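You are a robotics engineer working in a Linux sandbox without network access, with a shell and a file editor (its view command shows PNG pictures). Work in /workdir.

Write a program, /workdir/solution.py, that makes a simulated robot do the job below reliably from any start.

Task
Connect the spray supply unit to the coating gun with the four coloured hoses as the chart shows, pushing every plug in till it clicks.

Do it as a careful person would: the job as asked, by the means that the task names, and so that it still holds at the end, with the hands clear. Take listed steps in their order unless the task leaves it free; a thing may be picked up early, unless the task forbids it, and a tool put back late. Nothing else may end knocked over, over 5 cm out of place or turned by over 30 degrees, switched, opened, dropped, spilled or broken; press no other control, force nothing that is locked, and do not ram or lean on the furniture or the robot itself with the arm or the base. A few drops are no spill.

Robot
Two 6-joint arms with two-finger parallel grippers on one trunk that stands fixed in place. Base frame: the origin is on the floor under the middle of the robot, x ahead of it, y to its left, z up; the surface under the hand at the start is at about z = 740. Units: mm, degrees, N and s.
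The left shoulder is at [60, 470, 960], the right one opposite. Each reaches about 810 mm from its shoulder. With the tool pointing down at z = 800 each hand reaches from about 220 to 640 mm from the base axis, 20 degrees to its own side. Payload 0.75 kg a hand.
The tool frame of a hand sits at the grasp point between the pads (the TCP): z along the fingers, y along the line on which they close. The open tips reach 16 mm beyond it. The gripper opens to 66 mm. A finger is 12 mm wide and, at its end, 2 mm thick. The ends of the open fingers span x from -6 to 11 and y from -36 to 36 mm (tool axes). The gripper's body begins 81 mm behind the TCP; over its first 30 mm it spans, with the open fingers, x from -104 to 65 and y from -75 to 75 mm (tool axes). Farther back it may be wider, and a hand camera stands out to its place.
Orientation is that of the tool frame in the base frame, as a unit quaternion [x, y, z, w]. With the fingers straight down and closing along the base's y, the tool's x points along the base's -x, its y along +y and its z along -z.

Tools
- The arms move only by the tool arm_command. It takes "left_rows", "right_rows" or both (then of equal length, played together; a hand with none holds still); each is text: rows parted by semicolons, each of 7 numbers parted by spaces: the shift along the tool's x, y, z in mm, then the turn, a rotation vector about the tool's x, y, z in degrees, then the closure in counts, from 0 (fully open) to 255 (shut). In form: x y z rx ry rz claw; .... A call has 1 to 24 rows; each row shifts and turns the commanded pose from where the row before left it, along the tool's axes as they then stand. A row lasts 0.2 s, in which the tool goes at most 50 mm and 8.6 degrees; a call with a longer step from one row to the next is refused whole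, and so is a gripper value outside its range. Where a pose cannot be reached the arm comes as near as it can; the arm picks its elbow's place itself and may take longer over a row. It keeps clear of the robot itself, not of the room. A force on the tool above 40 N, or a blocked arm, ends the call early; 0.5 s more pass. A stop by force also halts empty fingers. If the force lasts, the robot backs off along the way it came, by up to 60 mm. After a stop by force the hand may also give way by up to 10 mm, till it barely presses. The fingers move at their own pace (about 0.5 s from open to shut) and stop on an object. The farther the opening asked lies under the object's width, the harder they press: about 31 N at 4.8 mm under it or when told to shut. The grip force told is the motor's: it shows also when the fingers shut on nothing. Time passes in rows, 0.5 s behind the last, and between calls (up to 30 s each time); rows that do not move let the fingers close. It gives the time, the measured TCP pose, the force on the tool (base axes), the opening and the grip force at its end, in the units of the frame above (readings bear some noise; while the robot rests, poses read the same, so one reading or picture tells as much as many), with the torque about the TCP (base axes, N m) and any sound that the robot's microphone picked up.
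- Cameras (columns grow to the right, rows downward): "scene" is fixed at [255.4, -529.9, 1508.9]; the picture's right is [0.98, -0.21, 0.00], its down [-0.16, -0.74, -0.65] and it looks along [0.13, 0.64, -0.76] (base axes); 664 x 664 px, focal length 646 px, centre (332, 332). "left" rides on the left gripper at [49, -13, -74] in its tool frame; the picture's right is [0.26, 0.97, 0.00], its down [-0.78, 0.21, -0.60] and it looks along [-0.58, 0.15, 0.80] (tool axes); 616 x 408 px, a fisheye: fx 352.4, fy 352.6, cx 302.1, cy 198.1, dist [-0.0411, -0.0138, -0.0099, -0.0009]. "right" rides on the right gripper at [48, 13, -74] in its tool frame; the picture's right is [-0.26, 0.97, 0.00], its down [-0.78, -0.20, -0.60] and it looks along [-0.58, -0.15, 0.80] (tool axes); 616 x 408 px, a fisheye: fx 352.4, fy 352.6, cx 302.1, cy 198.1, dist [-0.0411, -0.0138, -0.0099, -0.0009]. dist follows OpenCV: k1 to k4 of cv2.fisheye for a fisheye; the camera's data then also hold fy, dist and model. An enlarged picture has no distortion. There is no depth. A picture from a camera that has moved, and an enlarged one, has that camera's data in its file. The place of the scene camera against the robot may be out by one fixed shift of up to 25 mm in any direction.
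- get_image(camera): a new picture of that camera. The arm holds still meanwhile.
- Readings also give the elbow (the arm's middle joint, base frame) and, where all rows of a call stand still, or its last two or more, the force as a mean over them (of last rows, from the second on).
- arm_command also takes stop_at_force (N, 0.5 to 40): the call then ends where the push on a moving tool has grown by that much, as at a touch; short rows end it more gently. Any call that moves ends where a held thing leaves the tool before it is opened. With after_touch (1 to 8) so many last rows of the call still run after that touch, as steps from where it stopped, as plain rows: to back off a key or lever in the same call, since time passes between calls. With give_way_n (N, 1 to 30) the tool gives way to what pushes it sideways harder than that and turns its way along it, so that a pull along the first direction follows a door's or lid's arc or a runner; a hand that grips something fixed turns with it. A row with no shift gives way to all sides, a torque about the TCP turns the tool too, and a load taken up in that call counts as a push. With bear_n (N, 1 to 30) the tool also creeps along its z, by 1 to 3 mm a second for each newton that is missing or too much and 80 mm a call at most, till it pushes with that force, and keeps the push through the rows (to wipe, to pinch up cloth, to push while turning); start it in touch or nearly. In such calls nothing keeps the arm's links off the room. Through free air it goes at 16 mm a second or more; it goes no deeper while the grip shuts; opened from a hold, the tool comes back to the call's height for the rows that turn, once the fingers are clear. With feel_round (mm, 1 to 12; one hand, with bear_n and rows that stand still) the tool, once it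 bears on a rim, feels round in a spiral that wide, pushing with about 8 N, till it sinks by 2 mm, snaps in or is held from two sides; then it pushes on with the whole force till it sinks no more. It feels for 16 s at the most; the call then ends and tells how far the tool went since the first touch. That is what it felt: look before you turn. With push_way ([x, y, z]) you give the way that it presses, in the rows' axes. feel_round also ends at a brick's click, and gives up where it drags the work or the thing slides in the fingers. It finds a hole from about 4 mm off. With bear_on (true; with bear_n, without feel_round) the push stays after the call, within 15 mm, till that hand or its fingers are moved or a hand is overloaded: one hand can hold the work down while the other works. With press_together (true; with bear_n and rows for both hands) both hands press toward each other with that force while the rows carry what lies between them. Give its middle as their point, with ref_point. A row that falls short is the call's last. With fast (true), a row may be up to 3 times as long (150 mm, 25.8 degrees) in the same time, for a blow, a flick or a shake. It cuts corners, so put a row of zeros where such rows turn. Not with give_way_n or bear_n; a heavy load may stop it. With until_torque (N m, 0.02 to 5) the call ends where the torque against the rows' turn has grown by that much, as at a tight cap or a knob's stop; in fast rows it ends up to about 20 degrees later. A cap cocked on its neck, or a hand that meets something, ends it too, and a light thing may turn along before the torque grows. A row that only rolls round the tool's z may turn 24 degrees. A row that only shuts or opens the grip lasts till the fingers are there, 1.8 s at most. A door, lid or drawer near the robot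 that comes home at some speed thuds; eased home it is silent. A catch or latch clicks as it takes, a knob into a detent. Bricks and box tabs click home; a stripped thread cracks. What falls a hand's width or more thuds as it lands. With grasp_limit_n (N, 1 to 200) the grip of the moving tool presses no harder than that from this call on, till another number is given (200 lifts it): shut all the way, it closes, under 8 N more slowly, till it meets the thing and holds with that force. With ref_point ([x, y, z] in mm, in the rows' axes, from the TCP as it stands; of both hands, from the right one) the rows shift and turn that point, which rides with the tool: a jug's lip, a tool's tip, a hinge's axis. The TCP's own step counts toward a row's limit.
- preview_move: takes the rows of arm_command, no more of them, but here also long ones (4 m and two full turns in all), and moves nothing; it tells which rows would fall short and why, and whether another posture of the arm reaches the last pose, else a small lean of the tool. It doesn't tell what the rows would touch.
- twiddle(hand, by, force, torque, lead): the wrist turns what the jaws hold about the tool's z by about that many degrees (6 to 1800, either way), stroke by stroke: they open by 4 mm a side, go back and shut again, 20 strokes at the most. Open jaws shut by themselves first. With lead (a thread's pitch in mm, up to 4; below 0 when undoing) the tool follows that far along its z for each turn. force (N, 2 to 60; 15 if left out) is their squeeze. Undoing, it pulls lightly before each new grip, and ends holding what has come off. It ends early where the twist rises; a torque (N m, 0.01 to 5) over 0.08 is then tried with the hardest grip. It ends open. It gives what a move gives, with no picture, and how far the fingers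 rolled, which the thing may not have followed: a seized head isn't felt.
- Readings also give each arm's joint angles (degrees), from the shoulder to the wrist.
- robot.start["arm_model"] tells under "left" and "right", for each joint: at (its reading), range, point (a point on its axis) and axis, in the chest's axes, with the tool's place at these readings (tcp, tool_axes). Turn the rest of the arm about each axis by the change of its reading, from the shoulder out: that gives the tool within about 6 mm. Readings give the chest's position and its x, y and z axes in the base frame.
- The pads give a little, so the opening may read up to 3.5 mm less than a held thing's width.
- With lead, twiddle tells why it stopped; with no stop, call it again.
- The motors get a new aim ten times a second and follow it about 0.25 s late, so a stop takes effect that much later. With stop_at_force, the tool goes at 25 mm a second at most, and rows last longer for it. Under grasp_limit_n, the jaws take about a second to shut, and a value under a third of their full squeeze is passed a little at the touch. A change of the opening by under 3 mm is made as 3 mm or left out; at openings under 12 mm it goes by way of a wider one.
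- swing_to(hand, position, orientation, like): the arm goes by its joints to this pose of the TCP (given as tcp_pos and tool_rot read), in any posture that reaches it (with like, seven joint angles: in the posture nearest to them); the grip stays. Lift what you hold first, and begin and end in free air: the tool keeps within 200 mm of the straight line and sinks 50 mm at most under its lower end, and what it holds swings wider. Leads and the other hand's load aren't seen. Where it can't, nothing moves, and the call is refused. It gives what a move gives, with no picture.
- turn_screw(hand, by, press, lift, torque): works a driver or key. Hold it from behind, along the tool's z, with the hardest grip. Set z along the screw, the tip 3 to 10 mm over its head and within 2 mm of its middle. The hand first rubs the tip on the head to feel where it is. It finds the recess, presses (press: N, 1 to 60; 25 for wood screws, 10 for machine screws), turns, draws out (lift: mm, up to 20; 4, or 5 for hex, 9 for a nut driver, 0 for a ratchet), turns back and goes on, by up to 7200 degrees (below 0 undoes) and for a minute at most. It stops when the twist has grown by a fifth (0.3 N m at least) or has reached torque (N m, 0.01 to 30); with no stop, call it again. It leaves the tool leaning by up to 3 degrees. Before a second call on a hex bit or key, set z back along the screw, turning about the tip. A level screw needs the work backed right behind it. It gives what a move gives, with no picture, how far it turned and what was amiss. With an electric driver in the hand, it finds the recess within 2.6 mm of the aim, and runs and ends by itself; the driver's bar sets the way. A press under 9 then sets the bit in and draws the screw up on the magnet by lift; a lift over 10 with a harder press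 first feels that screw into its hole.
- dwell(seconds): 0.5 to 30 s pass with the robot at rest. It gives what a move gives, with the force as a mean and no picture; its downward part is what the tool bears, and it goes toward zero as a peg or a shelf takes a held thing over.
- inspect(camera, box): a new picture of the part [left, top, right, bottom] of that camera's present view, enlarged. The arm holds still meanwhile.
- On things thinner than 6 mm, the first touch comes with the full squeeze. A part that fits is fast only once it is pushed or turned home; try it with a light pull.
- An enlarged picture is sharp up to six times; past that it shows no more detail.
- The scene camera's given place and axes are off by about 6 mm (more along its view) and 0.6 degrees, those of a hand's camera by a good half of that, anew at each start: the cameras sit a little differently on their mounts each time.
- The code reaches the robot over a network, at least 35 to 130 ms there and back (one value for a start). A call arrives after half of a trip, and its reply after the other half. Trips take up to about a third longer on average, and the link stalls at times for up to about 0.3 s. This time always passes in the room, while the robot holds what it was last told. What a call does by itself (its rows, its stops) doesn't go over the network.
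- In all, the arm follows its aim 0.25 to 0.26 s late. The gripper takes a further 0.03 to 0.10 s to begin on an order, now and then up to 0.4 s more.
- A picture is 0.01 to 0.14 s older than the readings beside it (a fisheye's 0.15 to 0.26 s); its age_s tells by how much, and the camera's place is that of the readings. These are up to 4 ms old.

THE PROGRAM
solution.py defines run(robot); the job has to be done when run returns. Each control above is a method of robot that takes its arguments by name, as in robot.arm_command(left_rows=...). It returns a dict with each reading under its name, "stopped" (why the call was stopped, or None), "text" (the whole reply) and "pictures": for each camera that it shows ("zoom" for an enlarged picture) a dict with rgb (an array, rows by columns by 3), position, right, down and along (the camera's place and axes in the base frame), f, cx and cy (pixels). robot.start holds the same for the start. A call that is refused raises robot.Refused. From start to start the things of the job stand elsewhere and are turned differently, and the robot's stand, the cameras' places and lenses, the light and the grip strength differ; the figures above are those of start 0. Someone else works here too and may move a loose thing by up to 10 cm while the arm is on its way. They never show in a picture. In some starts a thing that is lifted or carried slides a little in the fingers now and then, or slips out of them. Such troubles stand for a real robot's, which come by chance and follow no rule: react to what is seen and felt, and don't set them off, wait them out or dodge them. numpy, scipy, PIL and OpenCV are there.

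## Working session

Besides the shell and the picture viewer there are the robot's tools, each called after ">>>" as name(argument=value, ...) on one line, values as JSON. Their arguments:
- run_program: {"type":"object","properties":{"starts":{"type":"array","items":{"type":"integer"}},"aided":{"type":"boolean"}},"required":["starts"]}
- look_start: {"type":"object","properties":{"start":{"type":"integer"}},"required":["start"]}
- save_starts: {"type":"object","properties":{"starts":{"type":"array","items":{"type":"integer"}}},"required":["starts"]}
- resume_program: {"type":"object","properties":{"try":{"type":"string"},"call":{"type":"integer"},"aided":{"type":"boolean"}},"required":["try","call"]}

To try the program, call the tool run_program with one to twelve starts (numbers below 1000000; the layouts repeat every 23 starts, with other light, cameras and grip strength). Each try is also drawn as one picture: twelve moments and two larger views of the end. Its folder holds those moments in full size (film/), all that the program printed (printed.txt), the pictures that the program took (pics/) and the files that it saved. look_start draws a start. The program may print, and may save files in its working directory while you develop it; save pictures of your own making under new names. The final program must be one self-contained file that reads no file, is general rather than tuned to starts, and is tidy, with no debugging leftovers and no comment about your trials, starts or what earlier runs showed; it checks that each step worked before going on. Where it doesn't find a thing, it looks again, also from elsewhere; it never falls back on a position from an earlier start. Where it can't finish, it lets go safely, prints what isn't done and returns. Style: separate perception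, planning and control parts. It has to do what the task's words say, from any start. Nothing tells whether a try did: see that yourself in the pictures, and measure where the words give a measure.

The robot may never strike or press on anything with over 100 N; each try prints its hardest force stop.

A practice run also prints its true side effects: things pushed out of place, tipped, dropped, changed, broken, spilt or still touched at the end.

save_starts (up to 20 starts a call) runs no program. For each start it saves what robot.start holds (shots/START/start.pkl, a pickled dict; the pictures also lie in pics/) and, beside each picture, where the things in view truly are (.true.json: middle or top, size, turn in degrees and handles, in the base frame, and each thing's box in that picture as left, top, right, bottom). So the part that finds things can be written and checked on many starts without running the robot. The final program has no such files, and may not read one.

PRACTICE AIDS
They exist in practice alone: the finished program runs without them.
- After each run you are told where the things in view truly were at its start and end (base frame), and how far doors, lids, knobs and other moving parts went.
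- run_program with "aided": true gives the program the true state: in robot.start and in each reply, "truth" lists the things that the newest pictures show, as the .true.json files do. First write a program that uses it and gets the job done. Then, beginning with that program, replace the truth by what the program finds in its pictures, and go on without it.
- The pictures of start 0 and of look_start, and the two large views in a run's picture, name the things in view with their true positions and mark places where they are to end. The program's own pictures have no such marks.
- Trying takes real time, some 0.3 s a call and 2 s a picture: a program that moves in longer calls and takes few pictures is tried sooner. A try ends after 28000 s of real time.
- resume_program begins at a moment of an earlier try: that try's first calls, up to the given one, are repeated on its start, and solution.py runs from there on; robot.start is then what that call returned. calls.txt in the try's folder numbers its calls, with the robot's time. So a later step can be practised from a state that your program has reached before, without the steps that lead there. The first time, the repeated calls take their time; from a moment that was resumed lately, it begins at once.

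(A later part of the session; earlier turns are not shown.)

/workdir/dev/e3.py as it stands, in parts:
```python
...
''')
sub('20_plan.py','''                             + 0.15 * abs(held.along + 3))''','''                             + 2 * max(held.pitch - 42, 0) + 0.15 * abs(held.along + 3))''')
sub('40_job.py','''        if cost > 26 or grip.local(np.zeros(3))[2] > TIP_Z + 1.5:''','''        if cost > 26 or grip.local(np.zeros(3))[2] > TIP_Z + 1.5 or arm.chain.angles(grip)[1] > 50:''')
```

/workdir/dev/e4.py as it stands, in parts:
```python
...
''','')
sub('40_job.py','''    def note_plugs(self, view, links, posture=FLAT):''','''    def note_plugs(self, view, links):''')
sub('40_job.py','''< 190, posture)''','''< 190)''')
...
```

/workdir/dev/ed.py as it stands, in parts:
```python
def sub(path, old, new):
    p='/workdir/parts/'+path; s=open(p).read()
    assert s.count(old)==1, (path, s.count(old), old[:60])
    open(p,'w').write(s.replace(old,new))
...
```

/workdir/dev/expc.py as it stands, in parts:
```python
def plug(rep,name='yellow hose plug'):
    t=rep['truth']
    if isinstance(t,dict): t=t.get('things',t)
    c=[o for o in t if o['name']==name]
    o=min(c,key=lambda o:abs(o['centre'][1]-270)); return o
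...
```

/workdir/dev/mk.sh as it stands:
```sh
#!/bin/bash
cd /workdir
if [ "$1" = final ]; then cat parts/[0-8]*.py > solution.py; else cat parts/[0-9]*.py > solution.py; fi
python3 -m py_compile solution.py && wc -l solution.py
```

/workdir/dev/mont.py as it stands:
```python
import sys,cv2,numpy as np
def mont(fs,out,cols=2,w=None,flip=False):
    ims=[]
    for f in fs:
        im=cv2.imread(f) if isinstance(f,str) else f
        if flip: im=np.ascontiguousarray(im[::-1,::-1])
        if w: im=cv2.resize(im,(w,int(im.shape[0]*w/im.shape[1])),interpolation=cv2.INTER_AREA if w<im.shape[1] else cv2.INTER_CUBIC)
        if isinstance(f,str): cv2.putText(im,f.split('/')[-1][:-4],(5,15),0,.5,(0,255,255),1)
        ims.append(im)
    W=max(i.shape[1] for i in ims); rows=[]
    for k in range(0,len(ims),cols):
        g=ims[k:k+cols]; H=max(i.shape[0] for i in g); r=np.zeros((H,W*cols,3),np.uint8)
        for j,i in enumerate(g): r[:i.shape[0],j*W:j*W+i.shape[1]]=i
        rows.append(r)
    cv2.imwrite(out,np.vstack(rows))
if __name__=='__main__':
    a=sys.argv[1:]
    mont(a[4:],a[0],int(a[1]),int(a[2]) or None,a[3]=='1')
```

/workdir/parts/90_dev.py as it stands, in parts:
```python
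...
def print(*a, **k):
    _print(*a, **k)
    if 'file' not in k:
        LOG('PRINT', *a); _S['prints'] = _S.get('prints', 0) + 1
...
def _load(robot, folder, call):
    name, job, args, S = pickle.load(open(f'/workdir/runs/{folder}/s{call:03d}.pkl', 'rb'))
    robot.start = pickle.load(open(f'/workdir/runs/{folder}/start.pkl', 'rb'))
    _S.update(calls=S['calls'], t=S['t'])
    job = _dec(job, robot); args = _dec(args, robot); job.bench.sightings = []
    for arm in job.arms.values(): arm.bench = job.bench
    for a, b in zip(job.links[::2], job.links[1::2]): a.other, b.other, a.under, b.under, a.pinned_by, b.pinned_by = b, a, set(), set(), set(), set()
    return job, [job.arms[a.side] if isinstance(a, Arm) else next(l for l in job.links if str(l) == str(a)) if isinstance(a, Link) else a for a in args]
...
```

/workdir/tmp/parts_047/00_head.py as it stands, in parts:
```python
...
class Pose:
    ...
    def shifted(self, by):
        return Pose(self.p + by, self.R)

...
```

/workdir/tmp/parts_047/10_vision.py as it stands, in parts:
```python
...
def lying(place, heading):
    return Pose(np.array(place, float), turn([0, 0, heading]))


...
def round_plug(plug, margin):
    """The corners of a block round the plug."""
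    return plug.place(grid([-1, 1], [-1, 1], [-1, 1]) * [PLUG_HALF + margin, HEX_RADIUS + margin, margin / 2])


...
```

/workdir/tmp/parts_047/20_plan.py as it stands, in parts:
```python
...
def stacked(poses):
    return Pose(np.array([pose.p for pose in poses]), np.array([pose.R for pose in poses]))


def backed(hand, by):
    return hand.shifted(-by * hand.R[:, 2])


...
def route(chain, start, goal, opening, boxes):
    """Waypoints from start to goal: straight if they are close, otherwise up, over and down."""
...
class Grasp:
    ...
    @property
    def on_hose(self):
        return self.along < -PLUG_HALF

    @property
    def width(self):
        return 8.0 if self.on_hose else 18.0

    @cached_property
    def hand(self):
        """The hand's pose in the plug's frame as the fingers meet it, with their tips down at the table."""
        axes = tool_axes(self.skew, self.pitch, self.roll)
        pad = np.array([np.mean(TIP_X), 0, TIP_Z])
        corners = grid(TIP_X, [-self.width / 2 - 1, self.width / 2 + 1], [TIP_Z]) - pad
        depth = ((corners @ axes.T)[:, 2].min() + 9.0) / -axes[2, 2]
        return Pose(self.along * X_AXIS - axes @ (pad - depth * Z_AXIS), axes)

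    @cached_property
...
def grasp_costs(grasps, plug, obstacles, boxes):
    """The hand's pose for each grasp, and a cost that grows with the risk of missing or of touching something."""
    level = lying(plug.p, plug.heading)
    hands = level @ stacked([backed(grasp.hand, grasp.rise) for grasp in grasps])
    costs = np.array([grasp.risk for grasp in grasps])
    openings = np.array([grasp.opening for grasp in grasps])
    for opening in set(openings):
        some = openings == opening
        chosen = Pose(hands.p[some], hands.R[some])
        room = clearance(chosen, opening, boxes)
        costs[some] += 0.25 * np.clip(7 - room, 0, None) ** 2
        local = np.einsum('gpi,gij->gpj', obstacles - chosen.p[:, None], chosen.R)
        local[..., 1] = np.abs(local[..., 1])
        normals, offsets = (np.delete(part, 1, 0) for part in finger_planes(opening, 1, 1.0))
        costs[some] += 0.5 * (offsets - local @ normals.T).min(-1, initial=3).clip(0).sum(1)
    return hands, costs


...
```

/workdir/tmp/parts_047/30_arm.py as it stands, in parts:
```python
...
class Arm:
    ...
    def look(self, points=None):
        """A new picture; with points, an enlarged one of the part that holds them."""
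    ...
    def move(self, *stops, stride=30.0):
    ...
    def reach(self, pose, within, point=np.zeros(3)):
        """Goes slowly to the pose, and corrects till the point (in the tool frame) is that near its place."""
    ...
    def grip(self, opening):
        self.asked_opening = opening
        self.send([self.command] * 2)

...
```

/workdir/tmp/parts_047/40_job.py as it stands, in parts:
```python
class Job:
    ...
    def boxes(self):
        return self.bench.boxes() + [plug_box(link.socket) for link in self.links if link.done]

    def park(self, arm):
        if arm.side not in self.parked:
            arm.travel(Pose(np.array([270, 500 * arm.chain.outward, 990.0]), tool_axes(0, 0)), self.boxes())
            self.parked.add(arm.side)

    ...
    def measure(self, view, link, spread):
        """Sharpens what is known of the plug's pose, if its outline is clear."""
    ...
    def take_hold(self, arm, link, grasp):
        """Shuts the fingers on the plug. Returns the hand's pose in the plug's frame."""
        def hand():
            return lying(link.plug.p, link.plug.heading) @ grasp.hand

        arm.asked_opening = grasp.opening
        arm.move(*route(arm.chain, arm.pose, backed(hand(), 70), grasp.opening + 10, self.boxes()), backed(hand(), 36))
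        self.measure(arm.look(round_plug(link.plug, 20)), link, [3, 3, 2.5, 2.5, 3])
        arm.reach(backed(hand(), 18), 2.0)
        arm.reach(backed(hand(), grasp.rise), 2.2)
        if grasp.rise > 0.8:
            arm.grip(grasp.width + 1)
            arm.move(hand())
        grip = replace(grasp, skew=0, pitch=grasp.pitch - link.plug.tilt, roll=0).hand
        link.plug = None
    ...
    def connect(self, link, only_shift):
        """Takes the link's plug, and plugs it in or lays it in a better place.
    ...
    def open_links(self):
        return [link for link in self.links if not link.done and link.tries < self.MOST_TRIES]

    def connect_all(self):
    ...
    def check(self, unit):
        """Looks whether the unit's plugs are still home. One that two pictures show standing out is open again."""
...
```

```bash
cd /workdir; for s in 1085 1086 1087 1088 1100; do echo == $s; grep "stand_out" runs/047_start$s/log.txt | awk '{printf "%s %s; ", $4,$5}'; echo; done; grep -n "CONNECT\|PRINT\|plan \|grip \|SLIDE" runs/047_start1100/log.txt | cut -c1-200 | head -90
```

```text
== 1085
blue 1.6; yellow 1.8; red 1.3; white 1.0; blue -2.1; yellow -2.4; red -2.1; white -2.2; 
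== 1086
blue 2.3; yellow 2.2; red 2.1; white 2.0; blue 1.4; yellow 1.9; red 1.5; white 2.0; 
== 1087
blue 2.2; yellow 2.3; red 2.8; white 2.0; blue 3.6; yellow 3.3; red 3.9; white 4.0; 
== 1088
blue 2.3; yellow 2.2; red 1.8; white 2.5; blue -2.0; yellow -1.0; red -2.1; white -1.7; 
== 1100
blue 1.0; yellow 2.0; red 2.6; white 1.5; blue 0.5; yellow -1.9; red -1.1; white -1.7; blue 1.9; yellow 0.2; red nan; white 0.4; 
103:102.5 #51 CONNECT yellow hose to socket 1 of the gun unit 1 PRESHIFT
104:102.5 #51   plan right Grasp(skew=0, pitch=0, roll=0, along=0, opening=26) cost 0.5 False 0
109:110.2 #56   plan right Grasp(skew=0, pitch=0, roll=0, along=0, opening=26) cost 0.3 False 276
116:125.5 #63   r grip 0 16.0
120:132.6 #68   r grip 26 25.6
122:134.9 #70 CONNECT yellow hose to socket 2 of the supply unit 1 
126:141.0 #74   plan left Grasp(skew=0, pitch=22, roll=10, along=-3, opening=28) cost 3.0 True 0
130:146.6 #78   plan left Grasp(skew=0, pitch=22, roll=10, along=-3, opening=28) cost 2.9 True 0
136:156.3 #83   l grip 19.0 18.9
138:158.7 #85   l grip 0 15.5
146:167.8 #92   PUSH socket [456.6 224.1 791.8] sup 0.80 vs bench [-3.8  0.2  1.3] roll -0 grip [-3.4 -0.1 13.4] [-1.  22.7  0.4]
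152:177.0 #97   l grip 26 25.4
158:186.0 #102 CONNECT yellow hose to socket 1 of the gun unit 2 
159:186.0 #103   plan right Grasp(skew=0, pitch=22, roll=0, along=-3, opening=28) cost 0.7 True 0
163:190.2 #107   plan right Grasp(skew=0, pitch=22, roll=0, along=-3, opening=28) cost 0.7 True 105
172:202.9 #115   r grip 0 13.9
181:211.6 #122   PUSH socket [459.   24.9 792.3] sup 0.76 vs bench [-3.2  0.   1.8] roll 20 grip [-2.1 -0.2 11.5] [ 0.5 21.8 -0.2]
190:227.4 #130   r grip 26 25.8
204:248.3 #140 CONNECT white hose to socket 2 of the gun unit 1 
205:248.3 #141   plan right Grasp(skew=0, pitch=22, roll=0, along=-3, opening=28) cost 0.2 True 0
209:253.7 #145   plan right Grasp(skew=0, pitch=22, roll=0, along=-3, opening=28) cost 0.2 True 3
215:263.5 #150   r grip 0 16.0
223:272.7 #157   PUSH socket [459.4 -20.  792.1] sup 0.72 vs bench [-2.8  1.1  1.6] roll 10 grip [-2.8 -0.3  9.5] [ 0.2 21.8 -0.1]
231:286.5 #164   r grip 26 25.8
237:295.4 #169 CONNECT blue hose to socket 3 of the gun unit 1 
238:295.4 #169   plan right Grasp(skew=10, pitch=22, roll=0, along=-3, opening=28) cost 1.4 True 0
243:303.0 #174   plan right Grasp(skew=0, pitch=22, roll=0, along=-3, opening=28) cost 0.6 True 95
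249:313.1 #179   r grip 0 13.9
258:321.6 #186   PUSH socket [460.1 -65.6 792.6] sup 0.71 vs bench [-2.1  1.5  2.1] roll -0 grip [-1.8 -0.3  8.4] [ 0.2 19.4 -0.1]
265:329.6 #191   r grip 26 25.8
270:338.4 #196 CONNECT red hose to socket 4 of the gun unit 1 
271:338.4 #196   plan right Grasp(skew=0, pitch=22, roll=0, along=-3, opening=28) cost 0.1 True 0
276:345.9 #201   plan right Grasp(skew=0, pitch=22, roll=0, along=-3, opening=28) cost 0.0 True 0
282:355.4 #206   r grip 0 14.9
291:363.5 #213   PUSH socket [ 460.7 -111.6  792.5] sup 0.70 vs bench [-1.5  1.5  2. ] roll -0 grip [-2.9 -0.3  9. ] [-0.6 21.9  0.2]
296:369.9 #217   r grip 26 25.8
301:379.3 #222 CONNECT red hose to socket 3 of the supply unit 1 
302:379.3 #223   plan left Grasp(skew=0, pitch=22, roll=0, along=-3, opening=28) cost 0.0 True 0
306:383.6 #227   plan left Grasp(skew=0, pitch=22, roll=0, along=-3, opening=28) cost 0.1 True 329
308:383.6 #227   SLIDE [14.1 42.8  0. ]
313:398.0 #232   l grip 0 17.8
323:408.0 #240   PUSH socket [457.4 178.2 792. ] sup 0.79 vs bench [-3.   0.2  1.5] roll 0 grip [-4.1  1.8 11.4] [ 0.1 22.1 -0.1]
328:414.2 #244   l grip 26 26.0
334:419.1 #248 CONNECT blue hose to socket 1 of the supply unit 1 
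335:419.1 #249   plan left Grasp(skew=180, pitch=15, roll=38, along=-31, opening=15) cost 13.5 False 0
343:425.1 #253   plan left Grasp(skew=180, pitch=0, roll=30, along=-31, opening=15) cost 8.4 False 60
350:443.7 #260   l grip 9.0 9.2
352:446.1 #262   l grip 0 0.0
353:447.6 #263   l grip 15 14.9
356:449.8 #265 PRINT blue hose to socket 1 of the supply unit: the fingers are 0 mm apart, so they do not hold the plug
359:455.1 #267 CONNECT blue hose to socket 1 of the supply unit 2 
360:455.1 #268   plan left Grasp(skew=180, pitch=-15, roll=38, along=-31, opening=15) cost 11.0 False 0
368:461.9 #272   plan left Grasp(skew=180, pitch=-15, roll=30, along=-31, opening=15) cost 9.2 False 18
378:484.0 #282   l grip 9.0 9.2
380:486.4 #284   l grip 0 0.0
381:487.8 #285   l grip 15 14.7
384:490.1 #287 PRINT blue hose to socket 1 of the supply unit: the fingers are 0 mm apart, so they do not hold the plug
387:495.4 #289 CONNECT blue hose to socket 1 of the supply unit 3 
388:495.4 #290   plan left Grasp(skew=180, pitch=-15, roll=38, along=-31, opening=15) cost 17.2 False 0
396:502.2 #294   plan left Grasp(skew=180, pitch=-15, roll=38, along=-31, opening=15) cost 9.8 False 17
403:522.0 #302   l grip 9.0 9.7
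405:524.5 #304   l grip 0 0.0
406:525.9 #305   l grip 15 14.7
408:528.1 #307 PRINT blue hose to socket 1 of the supply unit: the fingers are 0 mm apart, so they do not hold the plug
411:533.6 #309 CONNECT blue hose to socket 1 of the supply unit 4 
412:533.6 #310   plan left Grasp(skew=180, pitch=0, roll=38, along=-31, opening=15) cost 11.4 False 0
420:540.3 #314   plan left Grasp(skew=0, pitch=np.float64(-13.191293780653595), roll=-18, along=-3, opening=22) cost 32.4 True 21
429:560.9 #323   l grip 0 14.1
437:570.0 #330   PUSH socket [456.1 270.5 791.6] sup 0.80 vs bench [-4.3  0.5  1.1] roll -5 grip [-5.9  0.   7.8] [ 0.2 18.4 -0.1]
442:575.8 #334   l grip 26 25.8
446:580.5 #338 CONNECT white hose to socket 4 of the supply unit 1 
447:580.5 #339   plan left Grasp(skew=0, pitch=22, roll=0, along=-3, opening=28) cost 0.0 True 0
451:585.3 #343   plan left Grasp(skew=0, pitch=22, roll=0, along=-3, opening=28) cost 0.1 True 0
457:595.2 #348   l grip 0 14.7
466:602.8 #355   PUSH socket [457.5 131.7 792.1] sup 0.81 vs bench [-2.9 -0.2  1.6] roll 0 grip [-2.7  0.  10.9] [ 0.1 22.4 -0. ]
473:610.3 #360   l grip 26 25.8
```

```bash
cd /workdir; sed -n 330,445p runs/047_start1100/log.txt | cut -c1-230; cd runs/047_start1100; ls v25[0-9].jpg v27*.jpg v31*.jpg
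```

```text
416.5 #246   anchor moved [-1.7  1.2 -0.8]
419.1 #247   l move [272.8 330.6 967.4] [  0. -18.   0.] err [1.1 2.1 0.6] [-0.2 -0.3 -0.3] F [ 7.8 -4.7 -1.8] open 65.9
419.1 #248   found v248 white [368.9 356.8 748.5] head 61 match 0.95 
419.1 #248   found v248 blue [436.4 310.3 748.5] head 110 match 0.85 
419.1 #248 CONNECT blue hose to socket 1 of the supply unit 1 
419.1 #249   plan left Grasp(skew=180, pitch=15, roll=38, along=-31, opening=15) cost 13.5 False 0
425.1 #250   l move [394.1 344.5 842.7] [-60. -10.   0.] err [ 0.3 -0.9 -0.8] [0.3 0.2 0.1] F [-12.9   5.8   3. ] open 65.9
425.1 #251   found v251 blue [436.8 309.1 748.5] head 102 match 0.88 
425.1 #252   fit_plug v252 blue [436.5 310.  749.7] head 95.3 tilt -14.9 moved [-0.3  0.9  1.2] inhand [-66.3  19.6  81.8] pitch 24.2 sup 0.39 match 0.88 
425.1 #252   fit_plug v252 blue [436.5 310.  749.7] head 95.3 tilt -14.9 moved [-0.3  0.9  1.2] inhand [-66.3  19.6  81.8] pitch 24.2 sup 0.39 match 0.88 
425.1 #252   fit_plug v252 blue [434.6 311.  757.3] head 89.8 tilt -31.1 moved [-0.1  0.   3.3] inhand [-63.1  18.4  74.7] pitch 39.7 sup 0.75 match 0.91 
425.1 #252   fit_plug v252 blue [434.5 311.  757.3] head 90.0 tilt -30.7 moved [ 1.1 -0.9  0.3] inhand [-63.1  18.4  74.7] pitch 39.3 sup 0.74 match 0.91 
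425.1 #252   fit_plug v252 blue [431.4 314.8 763.7] head 97.8 tilt -11.5 moved [ 1.8 -0.5 -3.3] inhand [-57.1  17.6  69.3] pitch 20.9 sup 0.37 match 0.85 
425.1 #253   plan left Grasp(skew=180, pitch=0, roll=30, along=-31, opening=15) cost 8.4 False 60
433.6 #254   l move [272.8 289.7 967.4] [  0. -18.   0.] err [ 2.3 -0.3  1.1] [0.1 0.2 0.2] F [12.4 -6.8 -0.5] open 65.9
433.6 #255   spot (array([330.4, 351. , 748.5]), np.float64(89.75988171545032))
439.3 #256   l move [412.2 276.2 795.8] [-90.2  -0.   30. ] err [ 1.5 -0.2 -0.6] [ 0.  -0.2 -0.2] F [-9.9  4.6  6. ] open 14.7
439.3 #257   fit_plug v257 blue [435.6 310.1 756.9] head 87.9 tilt -33.6 moved [ 1.  -0.9 -0.4] inhand [33.3 -0.  43.9] pitch 29.4 sup 0.78 match 0.81 
441.1 #258   l move [421.1 275.7 779.9] [-92.1  -0.   30. ] err [-0.1 -0.2  0.4] [ 0.1  0.2 -0.1] F [-9.   4.7  7.9] open 14.7
442.3 #259   l move [429.1 275.4 766. ] [-92.1  -0.   30. ] err [-1.4  0.1  0.4] [ 0.1  0.2 -0.2] F [-9.6  5.3  8.7] open 14.7
443.7 #260   l grip 9.0 9.2
444.7 #261   l move [430.1 275.4 764.3] [-92.1  -0.   30. ] err [-0.7 -0.3  0.8] [-0.2 -0.2 -0.1] F [-8.7  5.8  7. ] open 9.2
446.1 #262   l grip 0 0.0
447.6 #263   l grip 15 14.9
449.0 #264   l move [394.7 277.3 825.6] [-91.6   0.1  30.1] err [-1.5  1.8 -1.7] [ 0.  -0.1  0.2] F [ 11.5  -7.3 -10.1] open 14.9
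449.8 #265   anchor moved [-2.2 -0.7 -0.4]
449.8 #265 PRINT blue hose to socket 1 of the supply unit: the fingers are 0 mm apart, so they do not hold the plug
455.1 #266   l move [272.8 215.6 967.4] [  0. -18.   0.] err [-0.9 -4.5  2.4] [-1.   0.5 -0. ] F [ 10.7 -12.    0.8] open 65.9
455.1 #267   found v267 blue [452.3 304.4 754. ] head 78 match 0.75 
455.1 #267 CONNECT blue hose to socket 1 of the supply unit 2 
455.1 #268   plan left Grasp(skew=180, pitch=-15, roll=38, along=-31, opening=15) cost 11.0 False 0
461.9 #269   l move [432.8 355.2 848.2] [-90. -10.   0.] err [0.1 0.9 0.5] [ 0.2  0.2 -0.6] F [ 1.  -1.7  5.2] open 65.9
461.9 #270   found v270 blue [451.4 305.6 748.5] head 84 match 0.88 
461.9 #271   fit_plug v271 blue [450.8 306.3 748.8] head 84.1 tilt -4.9 moved [-0.6  0.7  0.3] inhand [-68.   20.   88.9] pitch 15.1 sup 0.45 match 0.77 
461.9 #271   fit_plug v271 blue [450.8 306.3 748.8] head 84.1 tilt -4.9 moved [-0.6  0.7  0.3] inhand [-68.   20.   88.9] pitch 15.1 sup 0.45 match 0.77 
461.9 #271   fit_plug v271 blue [450.3 308.6 758. ] head 75.8 tilt -34.6 moved [-0.2  0.5  4. ] inhand [-64.   19.4  80.3] pitch 44.4 sup 0.81 match 0.85 
461.9 #271   fit_plug v271 blue [450.3 308.7 758. ] head 75.9 tilt -34.4 moved [ 0.3 -0.9  1. ] inhand [-63.9  19.4  80.2] pitch 44.3 sup 0.80 match 0.85 
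461.9 #271   fit_plug v271 blue [449.2 313.3 764.1] head 81.5 tilt -14.7 moved [ 0.8 -1.  -2.9] inhand [-58.3  18.2  75.1] pitch 24.8 sup 0.34 match 0.83 
461.9 #272   plan left Grasp(skew=180, pitch=-15, roll=30, along=-31, opening=15) cost 9.2 False 18
470.7 #273   l move [272.8 289.7 967.4] [  0. -18.   0.] err [-1.1  1.  -0.2] [-0.3  0.2 -0.1] F [11.7 -7.1 -0.8] open 65.9
470.7 #274   spot (array([330.4, 348.6, 748.5]), np.float64(75.83893868087438))
476.4 #275   l move [418.1 268.8 795.3] [-104.2  -15.    30. ] err [0.4 0.4 3.3] [-0.5  0.1  0.2] F [-10.    6.3   5.1] open 14.9
476.4 #276   fit_plug v276 blue [450.5 306.1 757.6] head 75.1 tilt -35.1 moved [ 0.2 -2.6 -0.3] inhand [29.5 -0.4 55.6] pitch 44.0 sup 0.79 match 0.92 
478.5 #277   l move [427.4 268.9 779.8] [-104.9  -15.    30. ] err [-0.6 -1.  -2.6] [-0.3 -0.1  0.1] F [-8.   3.9  6.6] open 14.9
479.5 #278   l move [427.4 268.9 779.8] [-104.9  -15.    30. ] err [-1.8  0.  -3. ] [ 0.4  0.3 -0.2] F [-2.1  2.1 -8.8] open 14.9
480.5 #279   l move [427.4 268.9 779.8] [-104.9  -15.    30. ] err [-0.  -0.8 -0.2] [-0.4 -0.2  0.4] F [-0.9 -1.  -9. ] open 14.9
481.7 #280   l move [435.9 270.9 766.5] [-104.9  -15.    30. ] err [-1.9 -2.  -0.2] [ 0.   0.1 -0.1] F [-11.5   5.6   9.2] open 14.7
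482.8 #281   l move [435.9 270.9 766.5] [-104.9  -15.    30. ] err [-1.1 -1.4 -0. ] [ 0.2  0.  -0.2] F [-4.7  0.4  0.6] open 14.7
484.0 #282   l grip 9.0 9.2
485.0 #283   l move [437.  271.2 764.8] [-104.9  -15.    30. ] err [-0.1 -2.1 -0.8] [-0.2 -0.   0.1] F [-11.5   6.1   8.1] open 9.2
486.4 #284   l grip 0 0.0
487.8 #285   l grip 15 14.7
489.3 #286   l move [400.3 260.4 822.1] [-104.8  -14.8   30.2] err [-0.3 -3.4  0.7] [-0.2 -0.2  0.1] F [ 8.1 -8.4 -8.3] open 14.9
490.1 #287   anchor moved [-0.9  2.1 -0.1]
490.1 #287 PRINT blue hose to socket 1 of the supply unit: the fingers are 0 mm apart, so they do not hold the plug
495.4 #288   l move [272.8 215.6 967.4] [  0. -18.   0.] err [0.8 2.3 0.3] [ 0.6 -0.1  0.2] F [ 12.4 -12.    2. ] open 65.9
495.4 #289   found v289 blue [451.2 303.  754. ] head 85 match 0.73 
495.4 #289 CONNECT blue hose to socket 1 of the supply unit 3 
495.4 #290   plan left Grasp(skew=180, pitch=-15, roll=38, along=-31, opening=15) cost 17.2 False 0
502.2 #291   l move [431.8 353.8 848.2] [-90. -10.   0.] err [ 1.   0.8 -1.5] [0.2 0.1 0.3] F [-12.6   4.2   1.6] open 65.9
502.2 #292   found v292 blue [450.4 303.2 748.5] head 87 match 0.89 
502.2 #293   fit_plug v293 blue [450.1 304.6 750.1] head 85.6 tilt -10.6 moved [-0.3  1.4  1.6] inhand [-67.3  17.4  86. ] pitch 20.7 sup 0.45 match 0.84 
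502.2 #293   fit_plug v293 blue [450.1 304.6 750.1] head 85.6 tilt -10.6 moved [-0.3  1.4  1.6] inhand [-67.3  17.4  86. ] pitch 20.7 sup 0.45 match 0.84 
502.2 #293   fit_plug v293 blue [449.6 306.3 758. ] head 79.1 tilt -36.0 moved [0.1 0.4 4. ] inhand [-64.3  16.8  78.6] pitch 45.9 sup 0.81 match 0.82 
502.2 #293   fit_plug v293 blue [449.6 306.3 758. ] head 79.2 tilt -35.7 moved [ 0.5 -0.9  1. ] inhand [-64.2  16.8  78.5] pitch 45.7 sup 0.81 match 0.82 
502.2 #293   fit_plug v293 blue [447.7 312.6 767.5] head 82.9 tilt -14.0 moved [0.2 0.6 0.5] inhand [-56.3  14.9  70.3] pitch 24.1 sup 0.41 match 0.69 
502.2 #294   plan left Grasp(skew=180, pitch=-15, roll=38, along=-31, opening=15) cost 9.8 False 17
511.0 #295   l move [272.8 289.7 967.4] [  0. -18.   0.] err [-1.  -0.2  0.2] [-0.4 -0.4  0.1] F [12.3 -7.1 -0.7] open 65.9
511.0 #296   spot (array([315.4, 346.3, 748.5]), np.float64(79.08061674114356))
517.6 #298   l move [414.7 265.6 791.9] [-100.9  -15.    38. ] err [ 0.1 -1.8  0.4] [-0.2  0.  -0.2] F [-8.   7.1  6.8] open 14.9
517.6 #299   fit_plug v299 blue [449.2 303.9 757.4] head 78.6 tilt -36.2 moved [-0.4 -2.4 -0.6] inhand [32.2  0.  53.5] pitch 41.3 sup 0.86 match 0.81 
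519.4 #300   l move [425.4 266.  777.6] [-101.4  -15.    38. ] err [-0.5 -0.8  1.4] [-0.2  0.   0.3] F [-9.6  6.6  7.7] open 14.9
520.6 #301   l move [435.1 268.1 766. ] [-101.4  -15.    38. ] err [-1.3 -1.1 -0.3] [ 0.1  0.  -0.4] F [-9.   6.4  7.8] open 14.7
522.0 #302   l grip 9.0 9.7
523.0 #303   l move [436.8 268.4 763.9] [-101.4  -15.    38. ] err [-0.5  0.3 -0.1] [0.  0.  0.1] F [-9.3  6.5  5.6] open 9.7
524.5 #304   l grip 0 0.0
525.9 #305   l grip 15 14.7
527.3 #306   l move [393.7 258.6 817.7] [-101.1  -15.    38.3] err [ 0.9  2.7 -3.2] [ 0.2 -0.1  0.1] F [ 8.9 -8.2 -9.9] open 14.9
528.1 #307 PRINT blue hose to socket 1 of the supply unit: the fingers are 0 mm apart, so they do not hold the plug
533.6 #308   l move [272.8 215.6 967.4] [  0. -18.   0.] err [ 0.8 -1.4  2.7] [-0.8 -0.2 -0.1] F [ 12.1 -11.8   2.6] open 65.9
533.6 #309   found v309 blue [448.  305.4 754. ] head 86 match 0.76 
533.6 #309 CONNECT blue hose to socket 1 of the supply unit 4 
533.6 #310   plan left Grasp(skew=180, pitch=0, roll=38, along=-31, opening=15) cost 11.4 False 0
540.3 #311   l move [428.5 356.2 848.2] [-90. -10.   0.] err [-2.3  1.6 -0.4] [ 0.4  0.5 -0.4] F [-1.5 -0.2  4.8] open 65.9
540.3 #312   found v312 blue [447.  305.3 748.5] head 89 match 0.89 
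540.3 #313   fit_plug v313 blue [446.6 306.7 749.8] head 88.7 tilt -6.4 moved [-0.4  1.4  1.3] inhand [-68.9  22.6  86.8] pitch 16.7 sup 0.43 match 0.76 
540.3 #313   fit_plug v313 blue [446.6 306.7 749.8] head 88.7 tilt -6.4 moved [-0.4  1.4  1.3] inhand [-68.9  22.6  86.8] pitch 16.7 sup 0.43 match 0.76 
540.3 #313   fit_plug v313 blue [445.9 308.9 758.4] head 81.5 tilt -35.3 moved [-0.1  1.   4.4] inhand [-65.2  21.8  78.7] pitch 45.4 sup 0.86 match 0.81 
540.3 #313   fit_plug v313 blue [445.9 309.  758.5] head 81.5 tilt -35.2 moved [ 0.4 -0.4  1.5] inhand [-65.2  21.8  78.7] pitch 45.3 sup 0.86 match 0.81 
540.3 #313   fit_plug v313 blue [444.4 315.4 768.4] head 87.6 tilt -13.3 moved [0.6 1.3 1.4] inhand [-57.   20.2  70.1] pitch 23.6 sup 0.40 match 0.74 
540.3 #314   plan left Grasp(skew=0, pitch=np.float64(-13.191293780653595), roll=-18, along=-3, opening=22) cost 32.4 True 21
540.3 #314   spot (array([330.4, 349. , 748.5]), np.float64(81.53809235282486))
553.4 #316   l move [433.9 322.3 801. ] [ 81.5 -13.2 -18. ] err [ 1.  -0.6 -0. ] [-0.1 -0.1 -0.2] F [-11.7   3.3   5.9] open 21.6
553.4 #317   fit_plug v317 blue [444.9 306.8 757. ] head 81.6 tilt -35.2 moved [-1.  -2.2 -1.5] inhand [ 2.9  3.2 47.8] pitch 20.2 sup 0.78 match 0.92 
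555.2 #318   l move [437.7 315.3 782.9] [ 81.6 -13.2 -18. ] err [ 0.1  0.9 -0.6] [ 0.3 -0.2  0.1] F [-11.    4.6   7.6] open 21.2
556.5 #319   l move [442.3 310.6 766.8] [ 81.6 -13.2 -18. ] err [-3.5 -2.2 -1.3] [ 0.2  0.4 -1.1] F [-21.4   6.6  12.8] open 20.2
557.5 #320   l move [442.3 310.6 766.8] [ 81.6 -13.2 -18. ] err [-3.3 -2.4 -1.1] [ 0.1  0.4 -1.1] F [-18.2   0.5  -3.1] open 19.3
558.5 #321   l move [442.3 310.6 766.8] [ 81.6 -13.2 -18. ] err [-3.2 -2.5 -1.1] [-0.   0.5 -1.1] F [-11.1  -1.3  -2.8] open 19.3
559.5 #322   l move [442.3 310.6 766.8] [ 81.6 -13.2 -18. ] err [-3.2 -2.1 -1.3] [ 0.4  0.4 -0.9] F [-7.6 -3.3 -3.2] open 19.5
560.9 #323   l grip 0 14.1
562.1 #324   l move [427.  325.  817.3] [ 81.7 -13.1 -18. ] err [5.1 1.1 0.7] [-0.4 -1.   1.8] F [ 12.2  -7.9 -11.3] open 14.1
563.0 #326   fit_plug v326 blue [435.9 327.4 810.5] head 71.9 tilt -26.8 moved [ 0.8  4.1 -0.4] inhand [-3.1 -0.2  9. ] pitch 15.7 sup 0.85 match 0.88 
568.5 #327   l move [398.9 266.1 797.8] [ 1.2 17.6 -5. ] err [4.3 1.3 0.5] [-0.6 -0.1  1.1] F [-9.9  6.5  4.7] open 13.9
568.5 #328   fit_plug v328 blue [409.  266.7 790.8] head 2.1 tilt -0.6 moved [-0.   0.1 -0.2] inhand [-3.  -0.1  9.2] pitch 18.4 sup 0.75 match 0.88 
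568.5 #328   fit_ring v328 [456.1 269.9 791.7] guess [460.4 270.  788.5] sup 0.76
570.0 #329   l move [411.3 270.6 798.8] [ 0.  20.4 -4.7] err [4.9 2.2 1. ] [-0.7 -0.4  1.2] F [-0.3  0.6  5.7] open 13.9
570.0 #330   fit_plug v330 blue [422.1 272.3 792.3] head 1.2 tilt 2.4 moved [ 0.1  0.  -0. ] inhand [-3.1 -0.   9.3] pitch 18.4 sup 0.77 match 0.86 
570.0 #330   PUSH socket [456.1 270.5 791.6] sup 0.80 vs bench [-4.3  0.5  1.1] roll -5 grip [-5.9  0.   7.8] [ 0.2 18.4 -0.1]
571.7 #331   l move [424.2 271.2 799.6] [ 0.1 20.4 -4.7] err [ 0.3 -0.3  0.6] [-0.3 -0.4  0. ] F [-11.7   7.2   2.2] open 13.9
573.1 #332   l move [432.7 271.2 799.6] [ 0.1 20.4 -4.7] err [-2.1  0.4 -1. ] [ 0.3  0.5 -0.1] F [-14.7   7.    1.4] open 13.9
574.4 #333     ['heard: snap'] stopped in row 4 (left hand): the force on the tool passed its limit at 40 N (the readings are from after the stop); the commanded pose is now the measured one
574.4 #333   l push 17 off [ 0.1 -0.2  1. ] [0.2 0.6 0.9] dq [ -1.   4. -10.   7.  13.   1.] F [-1.   0.6  0.6] ['snap'] stopped in row 4 (left hand): the force on the tool passed its limit at 40 N (the readings are from after the
575.8 #334   l grip 26 25.8
577.3 #335   l move [415.5 275.9 865.6] [ 0.9 19.8 -4.5] err [ 1.9 -0.6 10. ] [-1.2 -1.3  0. ] F [13.5 -6.  -7.3] open 25.8
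580.5 #337   l move [272.8 330.6 967.4] [  0. -18.   0.] err [-0.5  0.4  3. ] [ 0.1 -0.1  0.1] F [ -1.3   0.  -10.6] open 65.9
580.5 #338   found v338 white [370.3 357.4 748.5] head 60 match 0.95 
v251.jpg
v252.jpg
v255.jpg
v257.jpg
v270.jpg
v271.jpg
v274.jpg
v276.jpg
v312.jpg
v313.jpg
v317.jpg
```

```bash
cd /workdir/runs/047_start1100; python ../../dev/mont.py ../../tmp/m.png 3 520 0 v251.jpg v252.jpg v257.jpg v270.jpg v276.jpg v317.jpg
```

```text
(no output)
```

View /workdir/tmp/m.png

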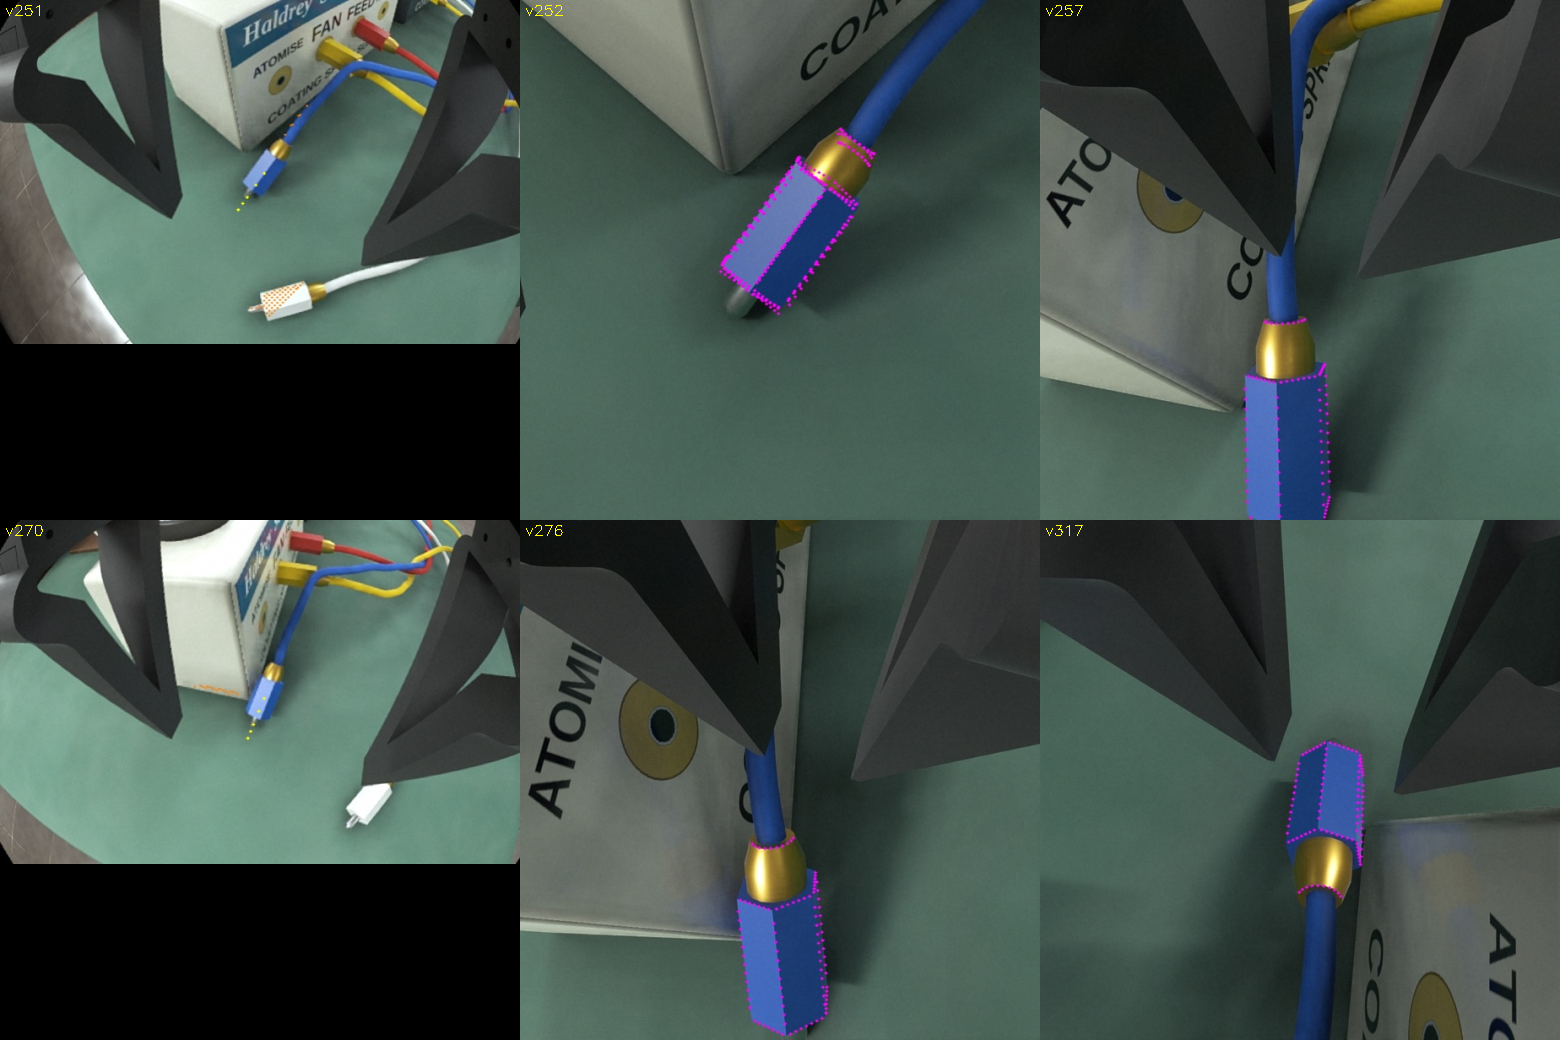

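```bash
cd /workdir/dev; python - <<'E'
from ed import *
sub('20_plan.py', '''    @cached_property
    def depth(self):''', '''    def on(self, plug):
        """The hand's pose as the fingers meet this plug. Behind a plug that dips, the hose lies higher."""
        level = lying(plug.p, plug.heading)
        dips = self.on_hose and plug.tilt < -10
        return level.shifted(dips * self.along * (plug.R[:, 0] - level.R[:, 0])) @ self.hand

    @cached_property
    def depth(self):''')
sub('20_plan.py', '''    level = lying(plug.p, plug.heading)
    hands = level @ stacked([backed(grasp.hand, grasp.rise) for grasp in grasps])
''', '''    hands = stacked([backed(grasp.on(plug), grasp.rise) for grasp in grasps])
''')
sub('40_job.py', '''        def hand():
            return lying(link.plug.p, link.plug.heading) @ grasp.hand

        arm.asked_opening = grasp.opening
        arm.move(*route(arm.chain, arm.pose, backed(hand(), 70), grasp.opening + 10, self.boxes()), backed(hand(), 36))
        self.measure(arm.look(round_plug(link.plug, 20)), link, [3, 3, 2.5, 2.5, 3])
        arm.reach(backed(hand(), 18), 2.0)
        arm.reach(backed(hand(), grasp.rise), 2.2)
        if grasp.rise > 0.8:
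            arm.grip(grasp.width + 1)
            arm.move(hand())
''', '''        arm.asked_opening, hand = grasp.opening, grasp.on(link.plug)
        arm.move(*route(arm.chain, arm.pose, backed(hand, 70), grasp.opening + 10, self.boxes()), backed(hand, 36))
        self.measure(arm.look(round_plug(link.plug, 20)), link, [3, 3, 2.5, 2.5, 3])
        hand = grasp.on(link.plug)
        arm.reach(backed(hand, 18), 2.0)
        arm.reach(backed(hand, grasp.rise), 2.2)
        if grasp.rise > 0.8:
            arm.grip(grasp.width + 1)
            arm.move(hand)
''')
E
cd /workdir; cat > parts/95_exp.py <<'E'
def experiment(robot):
    job, args = _load(robot, '047_start1100', 248)
    args[0].tries -= 1
    while job.open_links():
        job.connect_all()
        for unit in ('supply', 'gun'):
            job.check(unit)
    for arm in job.arms.values():
        job.park(arm)
E
dev/mk.sh; ls runs/047_start1100/s2*.pkl; sed -n 245,252p runs/047_start1100/calls.txt | cut -c1-150
```

```text
2092 solution.py
runs/047_start1100/s213.pkl
runs/047_start1100/s222.pkl
runs/047_start1100/s240.pkl
runs/047_start1100/s248.pkl
runs/047_start1100/s267.pkl
runs/047_start1100/s289.pkl
245 415.6 s arm_command
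246 416.5 s swing_to
247 419.1 s arm_command
248 419.2 s get_image
249 422.1 s preview_move
250 425.1 s arm_command
251 425.2 s get_image
252 426.7 s inspect
```

>>> resume_program(try="047_start1100", call=248)

```text
start 1100: the program ran to its end; ended at 538 s after 77 calls; force stops 7, the hardest at 40 N; side effects: none; picture: runs/048_start1100/film.png
truly, at the start (base frame, mm): blue spray hose middle [382.0, 134.0, 748.0]; blue hose plug middle [336.0, 383.0, 748.0], turned 23.0 degrees; blue hose plug middle [371.0, -120.0, 748.0], turned 177.0 degrees; yellow spray hose middle [246.0, 128.0, 744.0]; yellow hose plug middle [236.0, 385.0, 747.0], turned 2.0 degrees; yellow hose plug middle [256.0, -128.0, 747.0], turned -178.0 degrees; red spray hose middle [417.0, -20.0, 745.0]; red hose plug middle [435.0, 229.0, 748.0], turned -19.0 degrees; red hose plug middle [452.0, -272.0, 748.0], turned -170.0 degrees; white spray hose middle [344.0, 105.0, 744.0]; white hose plug middle [398.0, 356.0, 747.0], turned -12.0 degrees; white hose plug middle [297.0, -147.0, 747.0], turned 169.0 degrees
truly, at the end (base frame, mm): blue spray hose middle [345.0, 105.0, 775.0]; blue hose plug middle [444.0, 264.0, 790.0], turned -90.0 degrees; blue hose plug middle [443.0, -71.0, 789.0], turned -95.0 degrees; yellow spray hose middle [330.0, 80.0, 773.0]; yellow hose plug middle [444.0, 217.0, 790.0], turned -89.0 degrees; yellow hose plug middle [444.0, 19.0, 790.0], turned -88.0 degrees; red spray hose middle [334.0, 18.0, 768.0]; red hose plug middle [443.0, 172.0, 789.0], turned -177.0 degrees; red hose plug middle [444.0, -119.0, 790.0], turned -89.0 degrees; white spray hose middle [315.0, 57.0, 767.0]; white hose plug middle [443.0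, 126.0, 790.0], turned -90.0 degrees; white hose plug middle [444.0, -27.0, 790.0], turned -91.0 degrees; basket top plate middle [352.0, -500.0, 752.0], turned -90.0 degrees; brass basket nut middle [462.0, -530.0, 746.0], turned 90.0 degrees; brass basket nut middle [462.0, -475.0, 746.0], turned 90.0 degrees; brass basket nut middle [462.0, -420.0, 746.0], turned 90.0 degrees
real 200 s from 02:27:27, sim 538 s, 325 calls {'preview_move': array([4. , 6.2]), 'arm_command': array([36. , 97.1]), 'get_image': array([ 7. , 12.1]), 'inspect': array([26. , 46.8]), 'swing_to': array([4. , 3.8])}
```

```bash
cd /workdir; grep -n "CONNECT\|PRINT\|plan \|grip \|SLIDE\|stand_out\|heard" runs/048_start1100/log.txt | cut -c1-200; rm parts/95_exp.py; dev/mk.sh
```

```text
1:419.1 #248 CONNECT white hose to socket 4 of the supply unit 1 
2:419.1 #249   plan left Grasp(skew=0, pitch=22, roll=0, along=-3, opening=28) cost 0.0 True 0
6:423.2 #253   plan left Grasp(skew=0, pitch=22, roll=0, along=-3, opening=28) cost 0.1 True 0
13:434.6 #259   l grip 0 14.7
22:442.3 #266   PUSH socket [457.7 131.9 792.3] sup 0.81 vs bench [-2.7 -0.   1.8] roll -0 grip [-2.3 -0.  10.4] [-0.3 20.2  0.1]
27:449.0 #270     ['heard: snap'] None
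29:450.2 #271   l grip 26 25.8
33:454.9 #275 CONNECT blue hose to socket 1 of the supply unit 1 
34:454.9 #276   plan left Grasp(skew=180, pitch=0, roll=30, along=-31, opening=15) cost 8.4 False 0
42:461.7 #280   plan left Grasp(skew=0, pitch=np.float64(-18.476057641690275), roll=-18, along=-7, opening=22) cost 12.3 True 20
48:480.0 #286   l grip 0 15.3
56:489.7 #293   PUSH socket [456.  270.1 791.7] sup 0.79 vs bench [-4.4  0.1  1.2] roll -0 grip [-6.8  0.   9.6] [-0.5 14.5  0.1]
59:494.4 #296     ['heard: snap'] stopped in row 4 (left hand): the force on the tool passed its limit at 40 N (the readings are from after the stop); the commanded pose is now the measured one
61:495.8 #297   l grip 26 25.8
68:500.2 #302   stand_out blue 1.8
72:500.2 #303   stand_out yellow 2.2
76:500.2 #304   stand_out red 3.0
80:500.2 #305   stand_out white 1.6
85:508.4 #308   stand_out blue 0.1
89:508.4 #309   stand_out yellow -2.0
93:508.4 #310   stand_out red -1.2
97:508.4 #311   stand_out white -1.8
102:515.4 #314   stand_out blue 1.9
106:515.4 #315   stand_out yellow 0.2
110:515.4 #316   stand_out red nan
114:515.4 #317   stand_out white 0.2
120:528.7 #321   stand_out blue 2.0
124:528.7 #322   stand_out yellow nan
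128:528.7 #323   stand_out red 0.5
132:528.7 #324   stand_out white 1.5
2083 solution.py
```

```bash
cd /workdir; cat > parts/95_exp.py <<'E'
def experiment(robot):
    job, args = _load(robot, '047_start1100', 248)
    try:
        job.connect(*args)
    except Setback as s:
        print(s)
    while job.open_links():
        job.connect_all()
        for unit in ('supply', 'gun'):
            job.check(unit)
    for arm in job.arms.values():
        job.park(arm)
E
dev/mk.sh
```

```text
2095 solution.py
```

>>> resume_program(try="047_start1100", call=248)

```text
start 1100: the program ran to its end; ended at 550 s after 92 calls; force stops 1, the hardest at 40 N; side effects: none; picture: runs/049_start1100/film.png
truly, at the start (base frame, mm): blue spray hose middle [382.0, 134.0, 748.0]; blue hose plug middle [336.0, 383.0, 748.0], turned 23.0 degrees; blue hose plug middle [371.0, -120.0, 748.0], turned 177.0 degrees; yellow spray hose middle [246.0, 128.0, 744.0]; yellow hose plug middle [236.0, 385.0, 747.0], turned 2.0 degrees; yellow hose plug middle [256.0, -128.0, 747.0], turned -178.0 degrees; red spray hose middle [417.0, -20.0, 745.0]; red hose plug middle [435.0, 229.0, 748.0], turned -19.0 degrees; red hose plug middle [452.0, -272.0, 748.0], turned -170.0 degrees; white spray hose middle [344.0, 105.0, 744.0]; white hose plug middle [398.0, 356.0, 747.0], turned -12.0 degrees; white hose plug middle [297.0, -147.0, 747.0], turned 169.0 degrees
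truly, at the end (base frame, mm): blue spray hose middle [345.0, 109.0, 775.0]; blue hose plug middle [443.0, 264.0, 791.0], turned -92.0 degrees; blue hose plug middle [443.0, -71.0, 789.0], turned -95.0 degrees; yellow spray hose middle [327.0, 82.0, 772.0]; yellow hose plug middle [444.0, 217.0, 790.0], turned -88.0 degrees; yellow hose plug middle [444.0, 19.0, 790.0], turned -88.0 degrees; red spray hose middle [337.0, 22.0, 767.0]; red hose plug middle [443.0, 172.0, 789.0], turned -176.0 degrees; red hose plug middle [444.0, -119.0, 790.0], turned -89.0 degrees; white spray hose middle [315.0, 57.0, 767.0]; white hose plug middle [444.0, 126.0, 790.0], turned -90.0 degrees; white hose plug middle [444.0, -27.0, 790.0], turned -91.0 degrees; basket top plate middle [352.0, -500.0, 752.0], turned -90.0 degrees; brass basket nut middle [462.0, -530.0, 746.0], turned 90.0 degrees; brass basket nut middle [462.0, -475.0, 746.0], turned 90.0 degrees; brass basket nut middle [462.0, -420.0, 746.0], turned 90.0 degrees
real 230 s from 02:32:47, sim 550 s, 340 calls {'preview_move': array([6. , 6.3]), 'arm_command': array([ 48. , 129.3]), 'get_image': array([ 8. , 14.5]), 'inspect': array([24. , 43.8]), 'swing_to': array([6. , 6.7])}
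```

```bash
cd /workdir; grep -n "CONNECT\|PRINT\|plan \|grip \|SLIDE\|stand_out\|heard" runs/049_start1100/log.txt | cut -c1-200; rm parts/95_exp.py; dev/mk.sh
```

```text
1:419.1 #248 CONNECT blue hose to socket 1 of the supply unit 1 
2:419.1 #249   plan left Grasp(skew=180, pitch=15, roll=38, along=-31, opening=15) cost 13.5 False 0
10:423.5 #253   plan left Grasp(skew=0, pitch=0, roll=-20, along=-31, opening=15) cost 6.2 False 67
17:441.7 #260   l grip 9.0 9.2
19:444.2 #262   l grip 0 5.2
24:452.3 #268   l grip 15 15.3
27:454.6 #270 CONNECT blue hose to socket 1 of the supply unit 2 
28:454.6 #271   plan left Grasp(skew=0, pitch=22, roll=0, along=-3, opening=28) cost 0.0 True 0
32:456.9 #275   plan left Grasp(skew=0, pitch=15, roll=0, along=-3, opening=22) cost 1.4 True 204
34:456.9 #275   SLIDE [-28.1  35.2   0. ]
39:467.3 #280   l grip 0 15.5
48:479.8 #289   PUSH socket [456.2 270.5 791.4] sup 0.80 vs bench [-4.3  0.6  0.9] roll 0 grip [-3.6 -0.   9.7] [-0.5 27.9  0.3]
51:484.9 #292     ['heard: snap'] None
53:486.3 #293   l grip 26 26.0
57:491.4 #297 CONNECT white hose to socket 4 of the supply unit 1 
58:491.4 #298   plan left Grasp(skew=0, pitch=22, roll=0, along=-3, opening=28) cost 0.0 True 0
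62:496.1 #302   plan left Grasp(skew=0, pitch=22, roll=0, along=-3, opening=28) cost 0.1 True 0
68:505.8 #307   l grip 0 15.1
76:513.4 #314   PUSH socket [457.9 131.9 792.1] sup 0.82 vs bench [-2.5 -0.   1.6] roll 0 grip [-2.8  0.1  9.6] [ 0.1 22.1 -0.1]
80:520.8 #318     ['heard: snap'] stopped in row 4 (left hand): the force on the tool passed its limit at 40 N (the readings are from after the stop); the commanded pose is now the measured one
82:522.4 #319   l grip 26 25.8
88:526.5 #324   stand_out blue 1.3
92:526.5 #325   stand_out yellow 1.7
96:526.5 #326   stand_out red 2.5
100:526.5 #327   stand_out white 2.1
105:534.5 #330   stand_out blue 0.4
109:534.5 #331   stand_out yellow -1.7
113:534.5 #332   stand_out red -1.1
117:534.5 #333   stand_out white -1.4
122:541.3 #336   stand_out blue 1.6
126:541.3 #337   stand_out yellow -0.1
130:541.3 #338   stand_out red 0.9
134:541.3 #339   stand_out white 0.7
2083 solution.py
```

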